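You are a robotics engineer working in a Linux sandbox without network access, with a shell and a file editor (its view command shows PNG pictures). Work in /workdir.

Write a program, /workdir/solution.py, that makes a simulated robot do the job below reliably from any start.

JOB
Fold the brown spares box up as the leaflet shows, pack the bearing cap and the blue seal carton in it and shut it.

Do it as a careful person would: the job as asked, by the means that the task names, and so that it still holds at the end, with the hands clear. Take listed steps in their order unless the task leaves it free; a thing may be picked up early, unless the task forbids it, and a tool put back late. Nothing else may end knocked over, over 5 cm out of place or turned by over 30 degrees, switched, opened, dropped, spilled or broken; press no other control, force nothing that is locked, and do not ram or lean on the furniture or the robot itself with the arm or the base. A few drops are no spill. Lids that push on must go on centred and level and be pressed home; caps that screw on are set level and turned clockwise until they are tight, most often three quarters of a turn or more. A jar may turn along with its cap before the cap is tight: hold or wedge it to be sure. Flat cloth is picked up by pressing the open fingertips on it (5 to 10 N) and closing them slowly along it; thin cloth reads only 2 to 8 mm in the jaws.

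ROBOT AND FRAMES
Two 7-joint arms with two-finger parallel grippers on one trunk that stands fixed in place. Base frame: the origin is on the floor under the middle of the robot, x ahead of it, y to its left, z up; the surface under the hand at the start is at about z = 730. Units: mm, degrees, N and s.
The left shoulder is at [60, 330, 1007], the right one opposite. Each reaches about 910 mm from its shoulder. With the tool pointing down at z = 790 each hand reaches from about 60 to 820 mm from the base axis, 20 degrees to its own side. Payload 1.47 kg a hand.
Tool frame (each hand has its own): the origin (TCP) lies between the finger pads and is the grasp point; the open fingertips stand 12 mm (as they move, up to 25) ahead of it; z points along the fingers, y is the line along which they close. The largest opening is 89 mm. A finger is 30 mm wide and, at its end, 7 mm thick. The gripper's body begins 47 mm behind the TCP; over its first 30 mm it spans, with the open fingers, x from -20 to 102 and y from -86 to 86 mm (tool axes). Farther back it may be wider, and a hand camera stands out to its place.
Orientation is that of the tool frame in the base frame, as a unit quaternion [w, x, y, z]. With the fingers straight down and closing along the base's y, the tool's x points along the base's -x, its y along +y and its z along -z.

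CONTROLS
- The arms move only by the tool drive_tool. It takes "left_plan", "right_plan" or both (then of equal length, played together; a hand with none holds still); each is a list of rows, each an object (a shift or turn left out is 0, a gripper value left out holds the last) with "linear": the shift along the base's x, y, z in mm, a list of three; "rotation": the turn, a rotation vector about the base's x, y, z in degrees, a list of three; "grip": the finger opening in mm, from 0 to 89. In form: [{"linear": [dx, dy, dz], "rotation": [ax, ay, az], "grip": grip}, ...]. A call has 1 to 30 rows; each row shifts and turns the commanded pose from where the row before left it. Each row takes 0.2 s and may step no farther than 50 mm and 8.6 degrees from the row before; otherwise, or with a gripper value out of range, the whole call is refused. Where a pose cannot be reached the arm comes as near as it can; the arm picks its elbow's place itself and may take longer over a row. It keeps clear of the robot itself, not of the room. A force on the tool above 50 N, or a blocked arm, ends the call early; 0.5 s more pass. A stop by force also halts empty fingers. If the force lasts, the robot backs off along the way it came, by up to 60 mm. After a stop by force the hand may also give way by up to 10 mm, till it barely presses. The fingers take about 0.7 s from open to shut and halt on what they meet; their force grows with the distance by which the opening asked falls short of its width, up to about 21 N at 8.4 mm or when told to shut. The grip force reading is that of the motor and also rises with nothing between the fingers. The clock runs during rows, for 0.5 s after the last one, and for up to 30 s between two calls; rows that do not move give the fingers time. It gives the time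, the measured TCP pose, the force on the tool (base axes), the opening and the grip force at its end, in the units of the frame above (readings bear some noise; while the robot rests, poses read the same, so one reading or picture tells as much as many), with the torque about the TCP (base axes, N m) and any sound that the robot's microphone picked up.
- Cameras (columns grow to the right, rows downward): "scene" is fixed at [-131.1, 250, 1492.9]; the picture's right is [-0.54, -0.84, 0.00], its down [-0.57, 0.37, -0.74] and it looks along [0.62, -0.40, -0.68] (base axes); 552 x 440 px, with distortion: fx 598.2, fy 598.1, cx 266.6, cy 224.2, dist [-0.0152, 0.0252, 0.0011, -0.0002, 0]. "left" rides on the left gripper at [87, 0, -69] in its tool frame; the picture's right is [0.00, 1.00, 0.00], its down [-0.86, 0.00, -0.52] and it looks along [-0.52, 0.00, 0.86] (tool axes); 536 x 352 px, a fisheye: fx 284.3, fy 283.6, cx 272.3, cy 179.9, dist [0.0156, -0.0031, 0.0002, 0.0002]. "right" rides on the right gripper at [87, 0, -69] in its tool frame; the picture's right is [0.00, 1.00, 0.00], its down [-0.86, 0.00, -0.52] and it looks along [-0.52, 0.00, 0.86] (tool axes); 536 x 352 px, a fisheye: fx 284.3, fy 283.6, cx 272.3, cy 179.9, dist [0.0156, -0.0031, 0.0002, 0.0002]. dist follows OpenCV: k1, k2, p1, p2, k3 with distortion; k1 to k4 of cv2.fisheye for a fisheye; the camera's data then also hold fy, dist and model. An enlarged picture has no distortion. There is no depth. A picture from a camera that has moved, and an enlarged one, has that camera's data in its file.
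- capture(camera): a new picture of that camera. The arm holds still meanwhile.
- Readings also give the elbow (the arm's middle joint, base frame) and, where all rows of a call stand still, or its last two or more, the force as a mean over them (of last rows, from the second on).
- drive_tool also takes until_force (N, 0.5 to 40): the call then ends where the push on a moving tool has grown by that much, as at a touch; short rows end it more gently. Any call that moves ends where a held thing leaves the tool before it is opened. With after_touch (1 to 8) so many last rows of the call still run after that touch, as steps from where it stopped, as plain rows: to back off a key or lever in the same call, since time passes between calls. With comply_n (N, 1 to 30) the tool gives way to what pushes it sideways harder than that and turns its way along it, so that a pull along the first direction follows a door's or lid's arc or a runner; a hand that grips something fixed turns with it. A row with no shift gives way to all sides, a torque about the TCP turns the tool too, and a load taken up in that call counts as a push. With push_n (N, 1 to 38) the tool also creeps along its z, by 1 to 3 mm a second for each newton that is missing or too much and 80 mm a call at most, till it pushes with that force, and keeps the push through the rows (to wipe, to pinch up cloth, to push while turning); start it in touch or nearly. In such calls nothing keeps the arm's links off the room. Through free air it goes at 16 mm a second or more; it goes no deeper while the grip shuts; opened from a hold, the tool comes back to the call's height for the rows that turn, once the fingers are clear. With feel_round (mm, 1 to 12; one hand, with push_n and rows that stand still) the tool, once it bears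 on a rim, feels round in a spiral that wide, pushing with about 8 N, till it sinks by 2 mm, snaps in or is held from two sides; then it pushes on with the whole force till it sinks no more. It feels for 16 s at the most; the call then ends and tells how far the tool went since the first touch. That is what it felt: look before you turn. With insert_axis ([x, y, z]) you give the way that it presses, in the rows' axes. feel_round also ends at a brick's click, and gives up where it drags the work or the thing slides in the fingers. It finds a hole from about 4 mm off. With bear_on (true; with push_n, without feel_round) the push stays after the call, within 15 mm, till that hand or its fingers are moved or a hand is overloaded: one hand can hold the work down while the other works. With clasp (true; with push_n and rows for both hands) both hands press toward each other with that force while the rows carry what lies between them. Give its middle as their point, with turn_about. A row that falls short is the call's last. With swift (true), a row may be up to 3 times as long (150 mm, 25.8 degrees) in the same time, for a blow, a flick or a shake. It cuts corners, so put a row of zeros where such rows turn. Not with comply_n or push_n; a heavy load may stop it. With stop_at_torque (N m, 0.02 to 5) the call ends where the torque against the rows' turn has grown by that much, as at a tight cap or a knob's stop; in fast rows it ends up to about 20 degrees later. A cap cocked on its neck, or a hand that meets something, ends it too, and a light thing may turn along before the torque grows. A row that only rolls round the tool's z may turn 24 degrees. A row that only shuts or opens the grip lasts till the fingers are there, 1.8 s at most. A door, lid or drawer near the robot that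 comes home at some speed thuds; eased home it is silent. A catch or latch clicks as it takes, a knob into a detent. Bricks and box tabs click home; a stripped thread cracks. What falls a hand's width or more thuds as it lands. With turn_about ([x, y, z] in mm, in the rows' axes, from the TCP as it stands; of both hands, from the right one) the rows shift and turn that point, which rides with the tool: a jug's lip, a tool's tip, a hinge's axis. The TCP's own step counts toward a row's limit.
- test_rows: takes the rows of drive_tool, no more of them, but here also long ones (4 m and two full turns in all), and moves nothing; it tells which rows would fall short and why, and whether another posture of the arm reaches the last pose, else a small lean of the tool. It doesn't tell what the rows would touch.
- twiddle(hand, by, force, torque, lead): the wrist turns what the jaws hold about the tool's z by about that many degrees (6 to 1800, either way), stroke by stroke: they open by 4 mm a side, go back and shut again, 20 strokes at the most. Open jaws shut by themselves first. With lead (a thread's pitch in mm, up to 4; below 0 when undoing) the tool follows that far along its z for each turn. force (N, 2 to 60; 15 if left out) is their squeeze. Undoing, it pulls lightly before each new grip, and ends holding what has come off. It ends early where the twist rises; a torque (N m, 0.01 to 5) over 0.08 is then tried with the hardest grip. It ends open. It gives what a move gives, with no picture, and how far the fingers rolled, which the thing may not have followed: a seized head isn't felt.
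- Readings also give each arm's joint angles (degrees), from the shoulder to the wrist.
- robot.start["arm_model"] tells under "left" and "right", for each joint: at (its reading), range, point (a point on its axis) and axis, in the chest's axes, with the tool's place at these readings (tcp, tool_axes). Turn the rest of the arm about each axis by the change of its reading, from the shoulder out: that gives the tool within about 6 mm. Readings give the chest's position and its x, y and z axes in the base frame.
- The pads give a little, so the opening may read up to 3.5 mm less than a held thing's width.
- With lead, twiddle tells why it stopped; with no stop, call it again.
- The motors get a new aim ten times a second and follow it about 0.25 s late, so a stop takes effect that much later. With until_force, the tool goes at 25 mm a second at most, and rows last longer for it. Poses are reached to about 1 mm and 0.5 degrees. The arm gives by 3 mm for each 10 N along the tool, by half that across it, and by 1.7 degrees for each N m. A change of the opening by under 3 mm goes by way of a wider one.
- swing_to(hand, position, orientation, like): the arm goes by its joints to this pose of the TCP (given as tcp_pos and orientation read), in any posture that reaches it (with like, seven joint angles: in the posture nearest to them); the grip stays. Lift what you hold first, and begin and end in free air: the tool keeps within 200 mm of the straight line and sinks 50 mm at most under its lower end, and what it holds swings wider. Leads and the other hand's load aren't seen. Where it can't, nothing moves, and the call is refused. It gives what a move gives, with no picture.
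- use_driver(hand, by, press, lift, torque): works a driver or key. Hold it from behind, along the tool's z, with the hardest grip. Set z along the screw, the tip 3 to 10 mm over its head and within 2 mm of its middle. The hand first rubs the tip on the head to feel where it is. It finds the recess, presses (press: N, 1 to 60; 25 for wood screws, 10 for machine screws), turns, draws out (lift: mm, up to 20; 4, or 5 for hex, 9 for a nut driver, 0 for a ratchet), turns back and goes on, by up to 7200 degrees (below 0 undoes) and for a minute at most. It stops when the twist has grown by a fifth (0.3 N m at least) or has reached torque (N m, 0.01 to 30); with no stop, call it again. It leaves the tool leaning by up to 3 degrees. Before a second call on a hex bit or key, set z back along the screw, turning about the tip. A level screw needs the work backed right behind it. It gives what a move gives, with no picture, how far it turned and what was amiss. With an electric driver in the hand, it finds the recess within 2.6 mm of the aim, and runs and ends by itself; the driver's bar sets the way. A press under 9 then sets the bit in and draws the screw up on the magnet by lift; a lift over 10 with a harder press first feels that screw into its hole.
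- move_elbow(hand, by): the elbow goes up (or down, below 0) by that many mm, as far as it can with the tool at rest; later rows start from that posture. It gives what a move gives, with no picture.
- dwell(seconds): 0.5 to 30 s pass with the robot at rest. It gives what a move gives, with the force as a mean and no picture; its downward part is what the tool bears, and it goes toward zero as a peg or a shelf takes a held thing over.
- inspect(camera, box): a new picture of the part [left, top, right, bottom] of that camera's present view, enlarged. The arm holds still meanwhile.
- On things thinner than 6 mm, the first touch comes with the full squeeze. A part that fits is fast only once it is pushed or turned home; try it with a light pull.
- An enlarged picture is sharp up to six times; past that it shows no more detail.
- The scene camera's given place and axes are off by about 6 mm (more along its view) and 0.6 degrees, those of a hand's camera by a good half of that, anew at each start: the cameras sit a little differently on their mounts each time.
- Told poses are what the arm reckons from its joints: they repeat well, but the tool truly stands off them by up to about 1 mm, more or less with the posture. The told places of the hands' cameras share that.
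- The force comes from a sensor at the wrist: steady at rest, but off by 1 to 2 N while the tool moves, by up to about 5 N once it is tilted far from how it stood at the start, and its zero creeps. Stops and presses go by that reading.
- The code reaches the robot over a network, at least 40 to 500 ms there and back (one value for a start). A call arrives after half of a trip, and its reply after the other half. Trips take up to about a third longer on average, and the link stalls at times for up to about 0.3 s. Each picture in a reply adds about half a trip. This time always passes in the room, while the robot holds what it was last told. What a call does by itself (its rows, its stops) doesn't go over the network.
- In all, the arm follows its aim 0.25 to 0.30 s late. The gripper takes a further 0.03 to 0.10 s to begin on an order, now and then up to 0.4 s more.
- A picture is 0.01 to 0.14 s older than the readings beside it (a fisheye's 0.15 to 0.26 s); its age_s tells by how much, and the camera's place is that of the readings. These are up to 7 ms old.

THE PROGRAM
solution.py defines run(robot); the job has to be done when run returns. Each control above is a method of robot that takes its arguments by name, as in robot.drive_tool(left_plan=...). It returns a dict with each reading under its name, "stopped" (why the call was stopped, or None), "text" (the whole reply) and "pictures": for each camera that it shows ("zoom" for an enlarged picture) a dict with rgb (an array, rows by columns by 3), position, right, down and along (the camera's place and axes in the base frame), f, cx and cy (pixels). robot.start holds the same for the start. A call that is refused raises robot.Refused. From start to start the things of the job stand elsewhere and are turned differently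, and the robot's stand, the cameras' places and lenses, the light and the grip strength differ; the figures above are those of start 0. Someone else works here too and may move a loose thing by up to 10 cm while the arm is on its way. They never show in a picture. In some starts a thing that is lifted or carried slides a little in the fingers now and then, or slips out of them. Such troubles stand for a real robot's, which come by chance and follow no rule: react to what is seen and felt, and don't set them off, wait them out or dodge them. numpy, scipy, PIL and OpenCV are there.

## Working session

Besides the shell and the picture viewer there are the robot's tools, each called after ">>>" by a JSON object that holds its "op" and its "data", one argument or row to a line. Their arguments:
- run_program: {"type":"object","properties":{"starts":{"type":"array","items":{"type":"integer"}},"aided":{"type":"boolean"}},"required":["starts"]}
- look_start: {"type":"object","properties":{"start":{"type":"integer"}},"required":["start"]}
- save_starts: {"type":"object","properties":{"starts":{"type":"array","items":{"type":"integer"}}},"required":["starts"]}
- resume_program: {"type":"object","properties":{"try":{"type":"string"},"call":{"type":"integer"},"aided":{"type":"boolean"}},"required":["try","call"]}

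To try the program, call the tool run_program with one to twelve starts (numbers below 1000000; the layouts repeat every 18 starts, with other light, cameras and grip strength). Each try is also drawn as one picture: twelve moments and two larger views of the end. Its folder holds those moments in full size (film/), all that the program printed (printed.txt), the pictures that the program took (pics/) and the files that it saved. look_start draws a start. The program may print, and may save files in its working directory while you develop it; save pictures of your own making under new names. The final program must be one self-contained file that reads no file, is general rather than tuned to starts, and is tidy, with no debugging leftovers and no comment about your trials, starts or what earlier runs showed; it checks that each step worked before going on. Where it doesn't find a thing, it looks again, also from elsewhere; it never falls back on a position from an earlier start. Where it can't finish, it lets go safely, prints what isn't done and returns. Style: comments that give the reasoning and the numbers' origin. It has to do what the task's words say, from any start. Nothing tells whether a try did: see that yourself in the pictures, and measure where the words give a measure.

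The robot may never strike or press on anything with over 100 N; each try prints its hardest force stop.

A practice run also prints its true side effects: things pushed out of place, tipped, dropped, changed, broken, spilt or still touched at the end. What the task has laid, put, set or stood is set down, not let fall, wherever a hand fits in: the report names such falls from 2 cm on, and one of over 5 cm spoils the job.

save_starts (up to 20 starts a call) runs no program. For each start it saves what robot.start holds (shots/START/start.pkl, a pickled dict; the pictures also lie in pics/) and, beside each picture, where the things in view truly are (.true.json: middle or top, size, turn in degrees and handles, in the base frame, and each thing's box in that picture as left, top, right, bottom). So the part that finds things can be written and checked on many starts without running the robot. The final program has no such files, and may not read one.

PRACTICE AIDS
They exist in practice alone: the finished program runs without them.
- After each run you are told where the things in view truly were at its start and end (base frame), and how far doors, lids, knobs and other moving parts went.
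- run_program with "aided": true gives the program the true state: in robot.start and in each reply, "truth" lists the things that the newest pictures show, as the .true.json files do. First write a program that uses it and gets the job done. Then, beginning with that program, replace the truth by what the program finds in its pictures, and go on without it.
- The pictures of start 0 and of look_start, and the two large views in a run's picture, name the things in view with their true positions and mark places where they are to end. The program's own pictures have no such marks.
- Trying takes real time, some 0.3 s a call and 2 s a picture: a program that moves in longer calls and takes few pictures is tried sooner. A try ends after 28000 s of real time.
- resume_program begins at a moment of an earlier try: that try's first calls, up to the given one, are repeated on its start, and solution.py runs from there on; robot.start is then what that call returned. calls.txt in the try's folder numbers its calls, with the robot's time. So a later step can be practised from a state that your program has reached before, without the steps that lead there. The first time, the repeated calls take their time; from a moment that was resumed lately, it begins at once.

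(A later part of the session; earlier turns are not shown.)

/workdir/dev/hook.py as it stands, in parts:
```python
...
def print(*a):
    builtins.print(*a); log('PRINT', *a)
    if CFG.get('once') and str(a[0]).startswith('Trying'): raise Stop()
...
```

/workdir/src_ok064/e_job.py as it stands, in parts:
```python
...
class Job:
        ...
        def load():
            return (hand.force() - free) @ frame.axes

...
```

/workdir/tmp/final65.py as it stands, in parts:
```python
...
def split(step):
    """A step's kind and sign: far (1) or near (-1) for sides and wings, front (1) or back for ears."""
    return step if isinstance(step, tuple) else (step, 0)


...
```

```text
truly, at the start (base frame, mm): brown spares box middle [495.0, -163.0, 731.0], turned 148.0 degrees; bearing cap middle [672.0, 158.0, 742.0], turned 31.0 degrees; brown spares box inside top [494.0, -165.0, 733.0], turned 148.0 degrees; blue seal carton middle [544.0, 105.0, 741.0], turned 155.0 degrees; brown spares box right front ear middle [447.0, -1.0, 731.0], turned to -0.0 degrees (shut 90.0, open 0.0); brown spares box back wall middle [436.0, -259.0, 731.0], turned to -0.0 degrees (shut 90.0, open 0.0); brown spares box right back ear middle [328.0, -191.0, 731.0], turned to 0.0 degrees (shut 90.0, open 0.0); brown spares box right side middle [387.0, -96.0, 731.0], turned to 0.0 degrees (shut 90.0, open 0.0); brown spares box inner wall middle [585.0, -19.0, 731.0], turned to -0.0 degrees (shut 90.0, open 0.0); brown spares box lid middle [380.0, -350.0, 731.0], turned to 0.0 degrees (shut 90.0, open 0.0); brown spares box wall top middle [570.0, -43.0, 731.0], turned to -0.0 degrees (shut 90.0, open 0.0); brown spares box right lid wing middle [279.0, -291.0, 731.0], turned to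 0.0 degrees (shut 90.0, open 0.0); brown spares box left back ear middle [544.0, -325.0, 731.0], turned to 0.0 degrees (shut 90.0, open 0.0); brown spares box front wall middle [554.0, -68.0, 731.0], turned to -0.0 degrees (shut 90.0, open 0.0); brown spares box left side middle [603.0, -230.0, 731.0], turned to 0.0 degrees (shut 90.0, open 0.0); brown spares box left lid wing middle [477.0, -414.0, 731.0], turned to 0.0 degrees (shut 90.0, open 0.0)
truly, at the end (base frame, mm): brown spares box wall top middle [475.0, -42.0, 783.0], turned to 81.4 degrees (shut 90.0, open 0.0); brown spares box front wall middle [475.0, -39.0, 757.0], turned to 89.5 degrees (shut 90.0, open 0.0); brown spares box lid flap middle [475.0, -50.0, 764.0], turned to 87.9 degrees (shut 90.0, open 0.0); brown spares box inner wall middle [475.0, -46.0, 758.0], turned to 97.7 degrees (shut 90.0, open 0.0); brown spares box lid middle [476.0, -132.0, 784.0], turned to 91.7 degrees (shut 90.0, open 0.0); brown spares box left lid wing middle [571.0, -127.0, 764.0], turned to 94.9 degrees (shut 90.0, open 0.0); brown spares box left side middle [578.0, -124.0, 757.0], turned to 89.9 degrees (shut 90.0, open 0.0); brown spares box right side middle [375.0, -127.0, 757.0], turned to 89.8 degrees (shut 90.0, open 0.0); brown spares box back wall middle [477.0, -213.0, 757.0], turned to 87.5 degrees (shut 90.0, open 0.0); leaflet middle [789.0, -263.0, 863.0], turned -95.0 degrees; gauge caddy middle [490.0, 445.0, 748.0], turned -90.0 degrees; white stock carton middle [838.0, 70.0, 742.0], turned -92.0 degrees; red stock carton middle [838.0, 190.0, 750.0], turned -89.0 degrees
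truly, parts that move: brown spares box right front ear turns from 90 (shut) to 0 (open) degrees: -0 at the start, -51.5 to 153.4 on the way, 89.6 at the end; brown spares box back wall turns from 90 (shut) to 0 (open) degrees: -0 at the start, -0.1 to 90.5 on the way, 87.5 at the end; brown spares box right back ear turns from 90 (shut) to 0 (open) degrees: 0 at the start, -51.5 to 154.1 on the way, 90 at the end; brown spares box right side turns from 90 (shut) to 0 (open) degrees: 0 at the start, 0 to 152.6 on the way, 89.8 at the end; brown spares box inner wall turns from 90 (shut) to 0 (open) degrees: -0 at the start, -0 to 109.1 on the way, 97.7 at the end; brown spares box lid turns from 90 (shut) to 0 (open) degrees: 0 at the start, -1.4 to 92.1 on the way, 91.7 at the end; brown spares box wall top turns from 90 (shut) to 0 (open) degrees: -0 at the start, -0 to 97.4 on the way, 81.4 at the end; brown spares box right lid wing turns from 90 (shut) to 0 (open) degrees: 0 at the start, 0 to 164.5 on the way, 95.1 at the end
The box is folded, packed and shut.

start 52: the program ran to its end; ended at 644 s after 336 calls; force stops 0; side effects: none; picture: runs/065_start52/film.png
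truly, at the start (base frame, mm): brown spares box middle [520.0, -35.0, 731.0], turned 175.0 degrees; bearing cap middle [403.0, 304.0, 742.0], turned -150.0 degrees; brown spares box inside top [519.0, -36.0, 733.0], turned 175.0 degrees; blue seal carton middle [597.0, 217.0, 741.0], turned 127.0 degrees; brown spares box right back ear middle [384.0, -135.0, 731.0], turned to 0.0 degrees (shut 90.0, open 0.0); brown spares box back wall middle [510.0, -146.0, 731.0], turned to -0.0 degrees (shut 90.0, open 0.0); brown spares box right side middle [393.0, -24.0, 731.0], turned to 0.0 degrees (shut 90.0, open 0.0); brown spares box right lid wing middle [384.0, -246.0, 731.0], turned to 0.0 degrees (shut 90.0, open 0.0); brown spares box lid middle [501.0, -253.0, 731.0], turned to 0.0 degrees (shut 90.0, open 0.0); brown spares box left back ear middle [637.0, -157.0, 731.0], turned to 0.0 degrees (shut 90.0, open 0.0); brown spares box left lid wing middle [617.0, -266.0, 731.0], turned to 0.0 degrees (shut 90.0, open 0.0); brown spares box left side middle [646.0, -45.0, 731.0], turned to 0.0 degrees (shut 90.0, open 0.0); brown spares box lid flap middle [492.0, -355.0, 731.0], turned to 0.0 degrees (shut 90.0, open 0.0); brown spares box right front ear middle [403.0, 88.0, 731.0], turned to -0.0 degrees (shut 90.0, open 0.0); brown spares box front wall middle [529.0, 77.0, 731.0], turned to -0.0 degrees (shut 90.0, open 0.0); brown spares box wall top middle [532.0, 106.0, 731.0], turned to -0.0 degrees (shut 90.0, open 0.0)
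truly, at the end (base frame, mm): brown spares box wall top middle [515.0, 58.0, 783.0], turned to 84.5 degrees (shut 90.0, open 0.0); brown spares box front wall middle [515.0, 61.0, 757.0], turned to 89.5 degrees (shut 90.0, open 0.0); brown spares box lid flap middle [514.0, 49.0, 765.0], turned to 88.1 degrees (shut 90.0, open 0.0); brown spares box inner wall middle [515.0, 54.0, 758.0], turned to 94.7 degrees (shut 90.0, open 0.0); brown spares box lid middle [508.0, -33.0, 784.0], turned to 91.4 degrees (shut 90.0, open 0.0); brown spares box right lid wing middle [413.0, -22.0, 764.0], turned to 94.9 degrees (shut 90.0, open 0.0); brown spares box left lid wing middle [603.0, -36.0, 764.0], turned to 94.8 degrees (shut 90.0, open 0.0); brown spares box right side middle [407.0, -18.0, 757.0], turned to 89.9 degrees (shut 90.0, open 0.0); brown spares box left side middle [610.0, -33.0, 757.0], turned to 90.3 degrees (shut 90.0, open 0.0); brown spares box back wall middle [502.0, -113.0, 757.0], turned to 87.5 degrees (shut 90.0, open 0.0); leaflet middle [810.0, -204.0, 863.0], turned -93.0 degrees; gauge caddy middle [541.0, 545.0, 748.0], turned -90.0 degrees; white stock carton middle [888.0, 170.0, 742.0], turned -92.0 degrees; red stock carton middle [888.0, 290.0, 750.0], turned -89.0 degrees
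truly, parts that move: brown spares box right back ear turns from 90 (shut) to 0 (open) degrees: 0 at the start, -53.5 to 154.7 on the way, 86.9 at the end; brown spares box back wall turns from 90 (shut) to 0 (open) degrees: -0 at the start, -0.1 to 90.5 on the way, 87.5 at the end; brown spares box right side turns from 90 (shut) to 0 (open) degrees: 0 at the start, 0 to 153.2 on the way, 89.9 at the end; brown spares box right lid wing turns from 90 (shut) to 0 (open) degrees: 0 at the start, 0 to 164.5 on the way, 94.9 at the end; brown spares box lid turns from 90 (shut) to 0 (open) degrees: 0 at the start, -0.2 to 92 on the way, 91.4 at the end; brown spares box left back ear turns from 90 (shut) to 0 (open) degrees: 0 at the start, -70.9 to 157.9 on the way, 88.4 at the end; brown spares box left lid wing turns from 90 (shut) to 0 (open) degrees: 0 at the start, 0 to 164.8 on the way, 94.8 at the end; brown spares box left side turns from 90 (shut) to 0 (open) degrees: 0 at the start, 0 to 158.5 on the way, 90.3 at the end
The box is folded, packed and shut.

start 53: the program ran to its end; ended at 702 s after 359 calls; force stops 0; side effects: none; picture: runs/065_start53/film.png
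truly, at the start (base frame, mm): brown spares box middle [382.0, -170.0, 731.0], turned -163.0 degrees; bearing cap middle [592.0, -7.0, 742.0], turned 80.0 degrees; brown spares box inside top [383.0, -172.0, 733.0], turned -163.0 degrees; blue seal carton middle [376.0, 94.0, 741.0], turned 24.0 degrees; brown spares box left front ear middle [471.0, -26.0, 731.0], turned to -0.0 degrees (shut 90.0, open 0.0); brown spares box inner wall middle [333.0, -8.0, 731.0], turned to -0.0 degrees (shut 90.0, open 0.0); brown spares box wall top middle [342.0, -35.0, 731.0], turned to -0.0 degrees (shut 90.0, open 0.0); brown spares box front wall middle [350.0, -62.0, 731.0], turned to -0.0 degrees (shut 90.0, open 0.0); brown spares box lid middle [445.0, -380.0, 731.0], turned to 0.0 degrees (shut 90.0, open 0.0); brown spares box back wall middle [415.0, -278.0, 731.0], turned to -0.0 degrees (shut 90.0, open 0.0); brown spares box left lid wing middle [558.0, -350.0, 731.0], turned to 0.0 degrees (shut 90.0, open 0.0); brown spares box left back ear middle [536.0, -240.0, 731.0], turned to 0.0 degrees (shut 90.0, open 0.0); brown spares box left side middle [504.0, -133.0, 731.0], turned to 0.0 degrees (shut 90.0, open 0.0); gauge caddy middle [440.0, 345.0, 748.0], turned -90.0 degrees; brown spares box lid flap middle [475.0, -478.0, 731.0], turned to 0.0 degrees (shut 90.0, open 0.0); leaflet middle [747.0, -314.0, 863.0], turned -83.0 degrees
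truly, at the end (base frame, mm): brown spares box middle [415.0, -181.0, 731.0], turned -170.0 degrees; brown spares box wall top middle [401.0, -99.0, 783.0], turned to 81.7 degrees (shut 90.0, open 0.0); brown spares box front wall middle [401.0, -96.0, 757.0], turned to 89.5 degrees (shut 90.0, open 0.0); brown spares box lid flap middle [403.0, -107.0, 763.0], turned to 87.7 degrees (shut 90.0, open 0.0); brown spares box inner wall middle [402.0, -103.0, 758.0], turned to 97.4 degrees (shut 90.0, open 0.0); brown spares box lid middle [416.0, -188.0, 783.0], turned to 91.9 degrees (shut 90.0, open 0.0); brown spares box left lid wing middle [510.0, -169.0, 764.0], turned to 94.8 degrees (shut 90.0, open 0.0); brown spares box right lid wing middle [322.0, -201.0, 764.0], turned to 95.8 degrees (shut 90.0, open 0.0); brown spares box left side middle [515.0, -164.0, 757.0], turned to 90.0 degrees (shut 90.0, open 0.0); brown spares box right side middle [315.0, -199.0, 757.0], turned to 89.9 degrees (shut 90.0, open 0.0); brown spares box back wall middle [430.0, -268.0, 757.0], turned to 87.5 degrees (shut 90.0, open 0.0); leaflet middle [747.0, -314.0, 863.0], turned -83.0 degrees; gauge caddy middle [440.0, 345.0, 748.0], turned -90.0 degrees
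truly, parts that move: brown spares box left front ear turns from 90 (shut) to 0 (open) degrees: -0 at the start, -68.2 to 158.7 on the way, 89.6 at the end; brown spares box inner wall turns from 90 (shut) to 0 (open) degrees: -0 at the start, -0 to 108.8 on the way, 97.4 at the end; brown spares box wall top turns from 90 (shut) to 0 (open) degrees: -0 at the start, -0 to 96.9 on the way, 81.7 at the end; brown spares box front wall turns from 90 (shut) to 0 (open) degrees: -0 at the start, -0 to 90.5 on the way, 89.5 at the end; brown spares box lid turns from 90 (shut) to 0 (open) degrees: 0 at the start, -1.2 to 92.2 on the way, 91.9 at the end; brown spares box back wall turns from 90 (shut) to 0 (open) degrees: -0 at the start, -0.1 to 90.5 on the way, 87.5 at the end; brown spares box left lid wing turns from 90 (shut) to 0 (open) degrees: 0 at the start, 0 to 164 on the way, 94.8 at the end; brown spares box left back ear turns from 90 (shut) to 0 (open) degrees: 0 at the start, -68.2 to 158.3 on the way, 89.5 at the end
The box is folded, packed and shut.
```

```bash
cd /workdir; cat dev/ends.py; python3 dev/ends.py 065; grep -H . runs/065_*/printed.txt | grep -v "folded, packed"; ls runs/065_start46/pics | grep png | tail -22; tail -75 runs/065_start46/calls.txt | cut -c1-110 | head -5
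```

```text
import sys,glob,cv2,numpy as np
tiles=[]
for r in sorted(glob.glob(f'/workdir/runs/{sys.argv[1]}_*')):
    p=sorted(glob.glob(r+'/pics/*_left.png'))
    t=np.hstack([cv2.resize(cv2.imread(f),(268,176),interpolation=cv2.INTER_AREA) for f in (p[-3],p[-1])])
    cv2.putText(t,r.split('start')[-1],(4,18),0,0.6,(0,255,255),2); tiles.append(t)
while len(tiles)%3: tiles.append(0*tiles[0])
cv2.imwrite('/workdir/tmp/ends.png',np.vstack([np.hstack(tiles[i:i+3]) for i in range(0,len(tiles),3)]))
runs/065_start46/printed.txt:Trying again: an item slipped out of the fingers
099_right.png
135_left.png
154_left.png
211_right.png
238_right.png
258_right.png
277_right.png
307_right.png
326_left.png
330_left.png
334_left.png
344_left.png
348_left.png
351_left.png
355_left.png
370_left.png
373_left.png
378_left.png
382_left.png
396_left.png
400_left.png
426_left.png
304 665.9 s capture
305 668.9 s swing_to
306 670.2 s drive_tool
307 671.7 s dwell
308 672.1 s capture
```

View /workdir/tmp/ends.png

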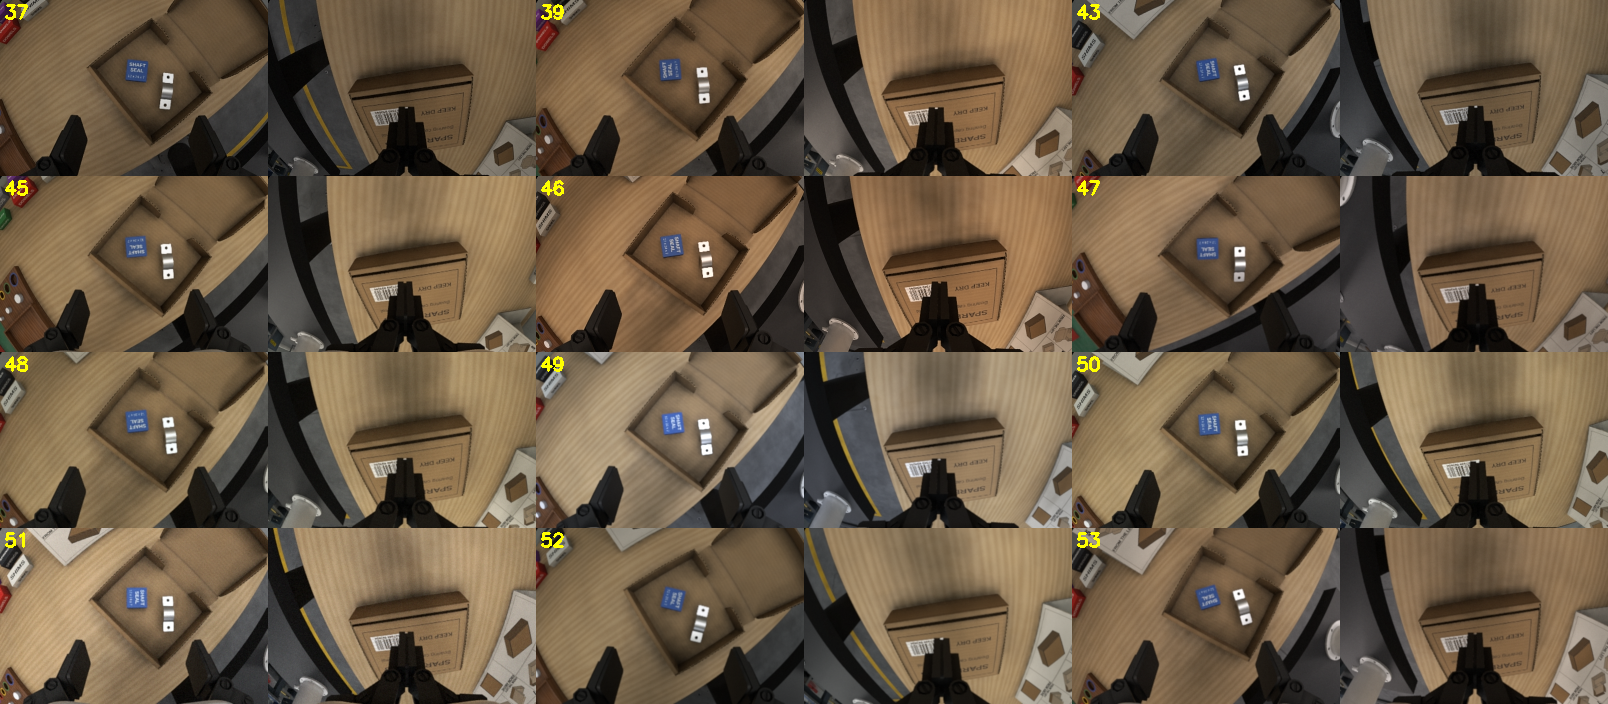

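```bash
cd /workdir && python3 - <<'E'
import cv2,numpy as np
fs=['334','344','348','351','355','370','373','378','382']
ims=[]
for f in fs:
    t=cv2.resize(cv2.imread(f'runs/065_start46/pics/{f}_left.png'),(402,264),interpolation=cv2.INTER_AREA); cv2.putText(t,f,(4,18),0,0.6,(0,255,255),2); ims.append(t)
cv2.imwrite('tmp/a.png',np.vstack([np.hstack(ims[i:i+3]) for i in (0,3,6)]))
E
```

```text
(no output)
```

View /workdir/tmp/a.png

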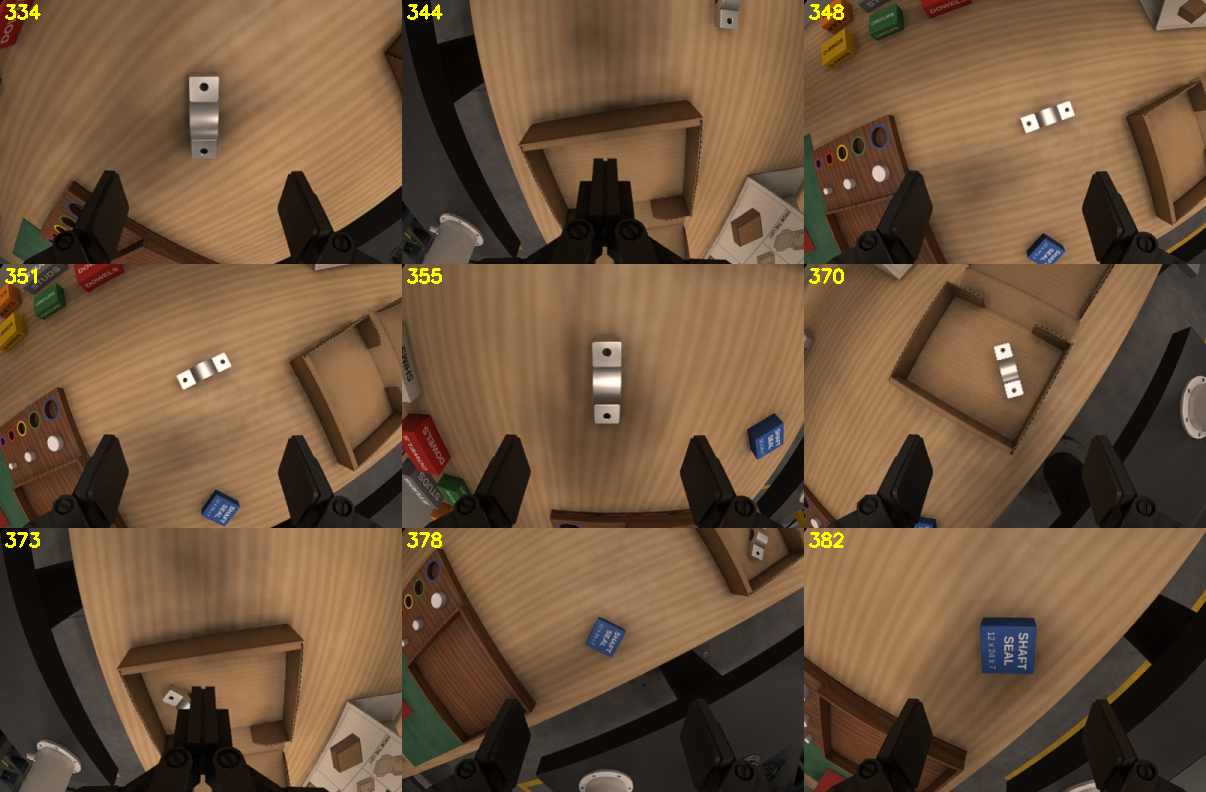

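>>> {"op": "save_starts", "data": {
  "starts": [37,39,43,45,46,47,48,49,50,51,52,53]
}}

```text
shots/37: start.pkl, pics/000_scene.true.json, pics/000_right.true.json, pics/000_left.true.json
shots/39: start.pkl, pics/000_scene.true.json, pics/000_right.true.json, pics/000_left.true.json
shots/43: start.pkl, pics/000_scene.true.json, pics/000_right.true.json, pics/000_left.true.json
shots/45: start.pkl, pics/000_scene.true.json, pics/000_right.true.json, pics/000_left.true.json
shots/46: start.pkl, pics/000_scene.true.json, pics/000_right.true.json, pics/000_left.true.json
shots/47: start.pkl, pics/000_scene.true.json, pics/000_right.true.json, pics/000_left.true.json
shots/48: start.pkl, pics/000_scene.true.json, pics/000_right.true.json, pics/000_left.true.json
shots/49: start.pkl, pics/000_scene.true.json, pics/000_right.true.json, pics/000_left.true.json
shots/50: start.pkl, pics/000_scene.true.json, pics/000_right.true.json, pics/000_left.true.json
shots/51: start.pkl, pics/000_scene.true.json, pics/000_right.true.json, pics/000_left.true.json
shots/52: start.pkl, pics/000_scene.true.json, pics/000_right.true.json, pics/000_left.true.json
shots/53: start.pkl, pics/000_scene.true.json, pics/000_right.true.json, pics/000_left.true.json
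```

```bash
cd /workdir && python3 - <<'E'
import json,glob
end={37:(881,-326,-94),39:(798,-281,-104),43:(766,-306,-93),45:(847,-321,-89),46:(772,-393,-91),47:(748,-126,-94),48:(818,-347,-92),49:(904,-282,-83),50:(842,-268,-80),51:(789,-263,-95),52:(810,-204,-93),53:(747,-314,-83)}
for s in end:
    L=None
    for f in glob.glob(f'shots/{s}/pics/*.true.json'):
        d=json.load(open(f)); d=d if isinstance(d,list) else d.get('things',d)
        for t in d:
            if t['name']=='leaflet': L=t
    print(s,L and (L['centre'],L['yaw']),end[s])
E
python3 - <<'E'
import pickle,glob
for r in ('056_start7','057_start7','063_start7','064_start7'):
    last=None
    for f in sorted(glob.glob(f'/workdir/runs/{r}/look_*.pkl')):
        L=pickle.load(open(f,'rb')); t=L['truth'].get('leaflet')
        if t and (t['centre'],t['yaw'])!=last: last=(t['centre'],t['yaw']); print(r,f[-8:-4],t['n'],last,L['folded'],t.get('size'))
E
```

```text
37 None (881, -326, -94)
39 None (798, -281, -104)
43 None (766, -306, -93)
45 None (847, -321, -89)
46 None (772, -393, -91)
47 ([748.0, -126.0, 863.0], -94.0) (748, -126, -94)
48 ([818.0, -347.0, 863.0], -92.0) (818, -347, -92)
49 None (904, -282, -83)
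50 None (842, -268, -80)
51 None (789, -263, -95)
52 None (810, -204, -93)
53 ([747.0, -314.0, 863.0], -83.0) (747, -314, -83)
056_start7 0005 5 ([764.0, -306.0, 863.0], -93.0) [] [420.0, 193.0, 265.0]
056_start7 0062 59 ([766.0, -306.0, 863.0], -93.0) [('side', 1)] [420.0, 193.0, 265.0]
057_start7 0268 238 ([766.0, -306.0, 863.0], -93.0) [('side', 1), ('side', -1), ('ears', -1), ('ears', 1), 'front', 'flap', ('wing', 1), ('wing', -1)] [420.0, 193.0, 265.0]
063_start7 0005 5 ([764.0, -306.0, 863.0], -93.0) [] [420.0, 193.0, 265.0]
064_start7 0005 5 ([764.0, -306.0, 863.0], -93.0) [] [420.0, 193.0, 265.0]
```

View /workdir/runs/065_start43/film.png

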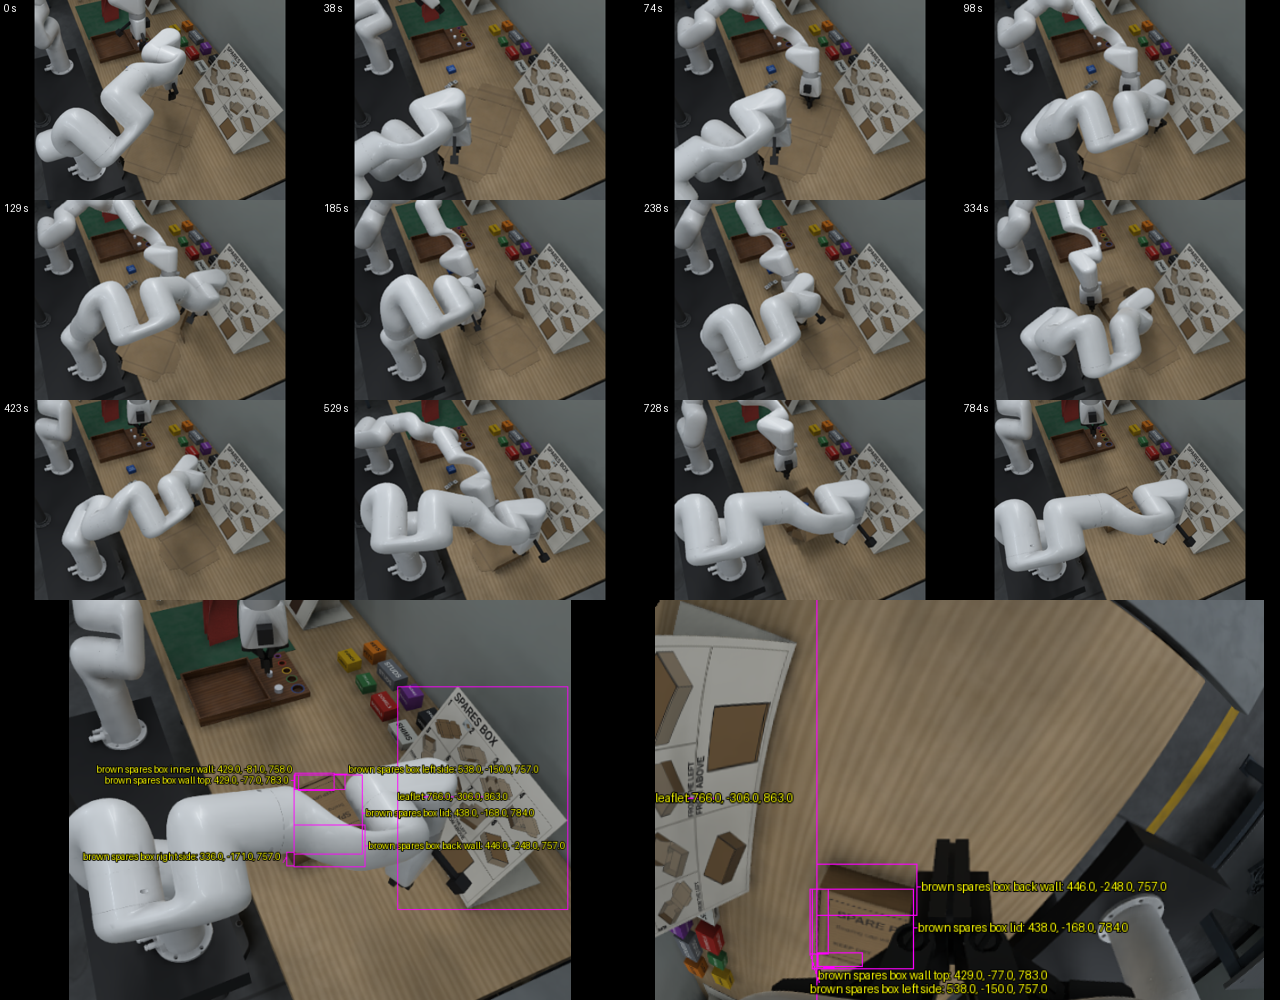

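```bash
cd /workdir && cmp solution.py tmp/final65.py && echo unchanged; python3 -m pyflakes solution.py 2>&1 | head -5; grep -n -i "open(\|pickle\|truth\|trial\|run [0-9]\|start [0-9]\|debug\|TODO" solution.py; python3 - <<'E'
import ast,re,pickle,glob
s=open('solution.py').read(); t=ast.parse(s)
names=[n.name for n in ast.walk(t) if isinstance(n,(ast.FunctionDef,ast.ClassDef))]+[x.id for n in t.body if isinstance(n,ast.Assign) for a in n.targets for x in ast.walk(a) if isinstance(x,ast.Name)]
print('unused:',[n for n in set(names) if len(re.findall(r'\b'+n+r'\b',s))<2 and not n.startswith('__')])
seen={}
for f in sorted(glob.glob('runs/0[56]*/look_000[58].pkl')):
    k=int(f.split('start')[1].split('/')[0])%18; t=pickle.load(open(f,'rb'))['truth'].get('leaflet')
    if t: seen[k]=(t['centre'][:2],t['yaw'])
print(sorted(seen.items()))
E
```

```text
unchanged
python3.13: No module named pyflakes
unused: []
[(0, ([799.0, -433.0], -84.0)), (3, ([798.0, -281.0], -104.0)), (6, ([706.0, -405.0], -104.0)), (7, ([764.0, -306.0], -93.0)), (10, ([771.0, -393.0], -91.0)), (11, ([748.0, -125.0], -94.0)), (12, ([818.0, -347.0], -92.0)), (13, ([904.0, -282.0], -83.0)), (15, ([789.0, -263.0], -95.0)), (16, ([810.0, -203.0], -93.0)), (17, ([747.0, -314.0], -83.0))]
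```

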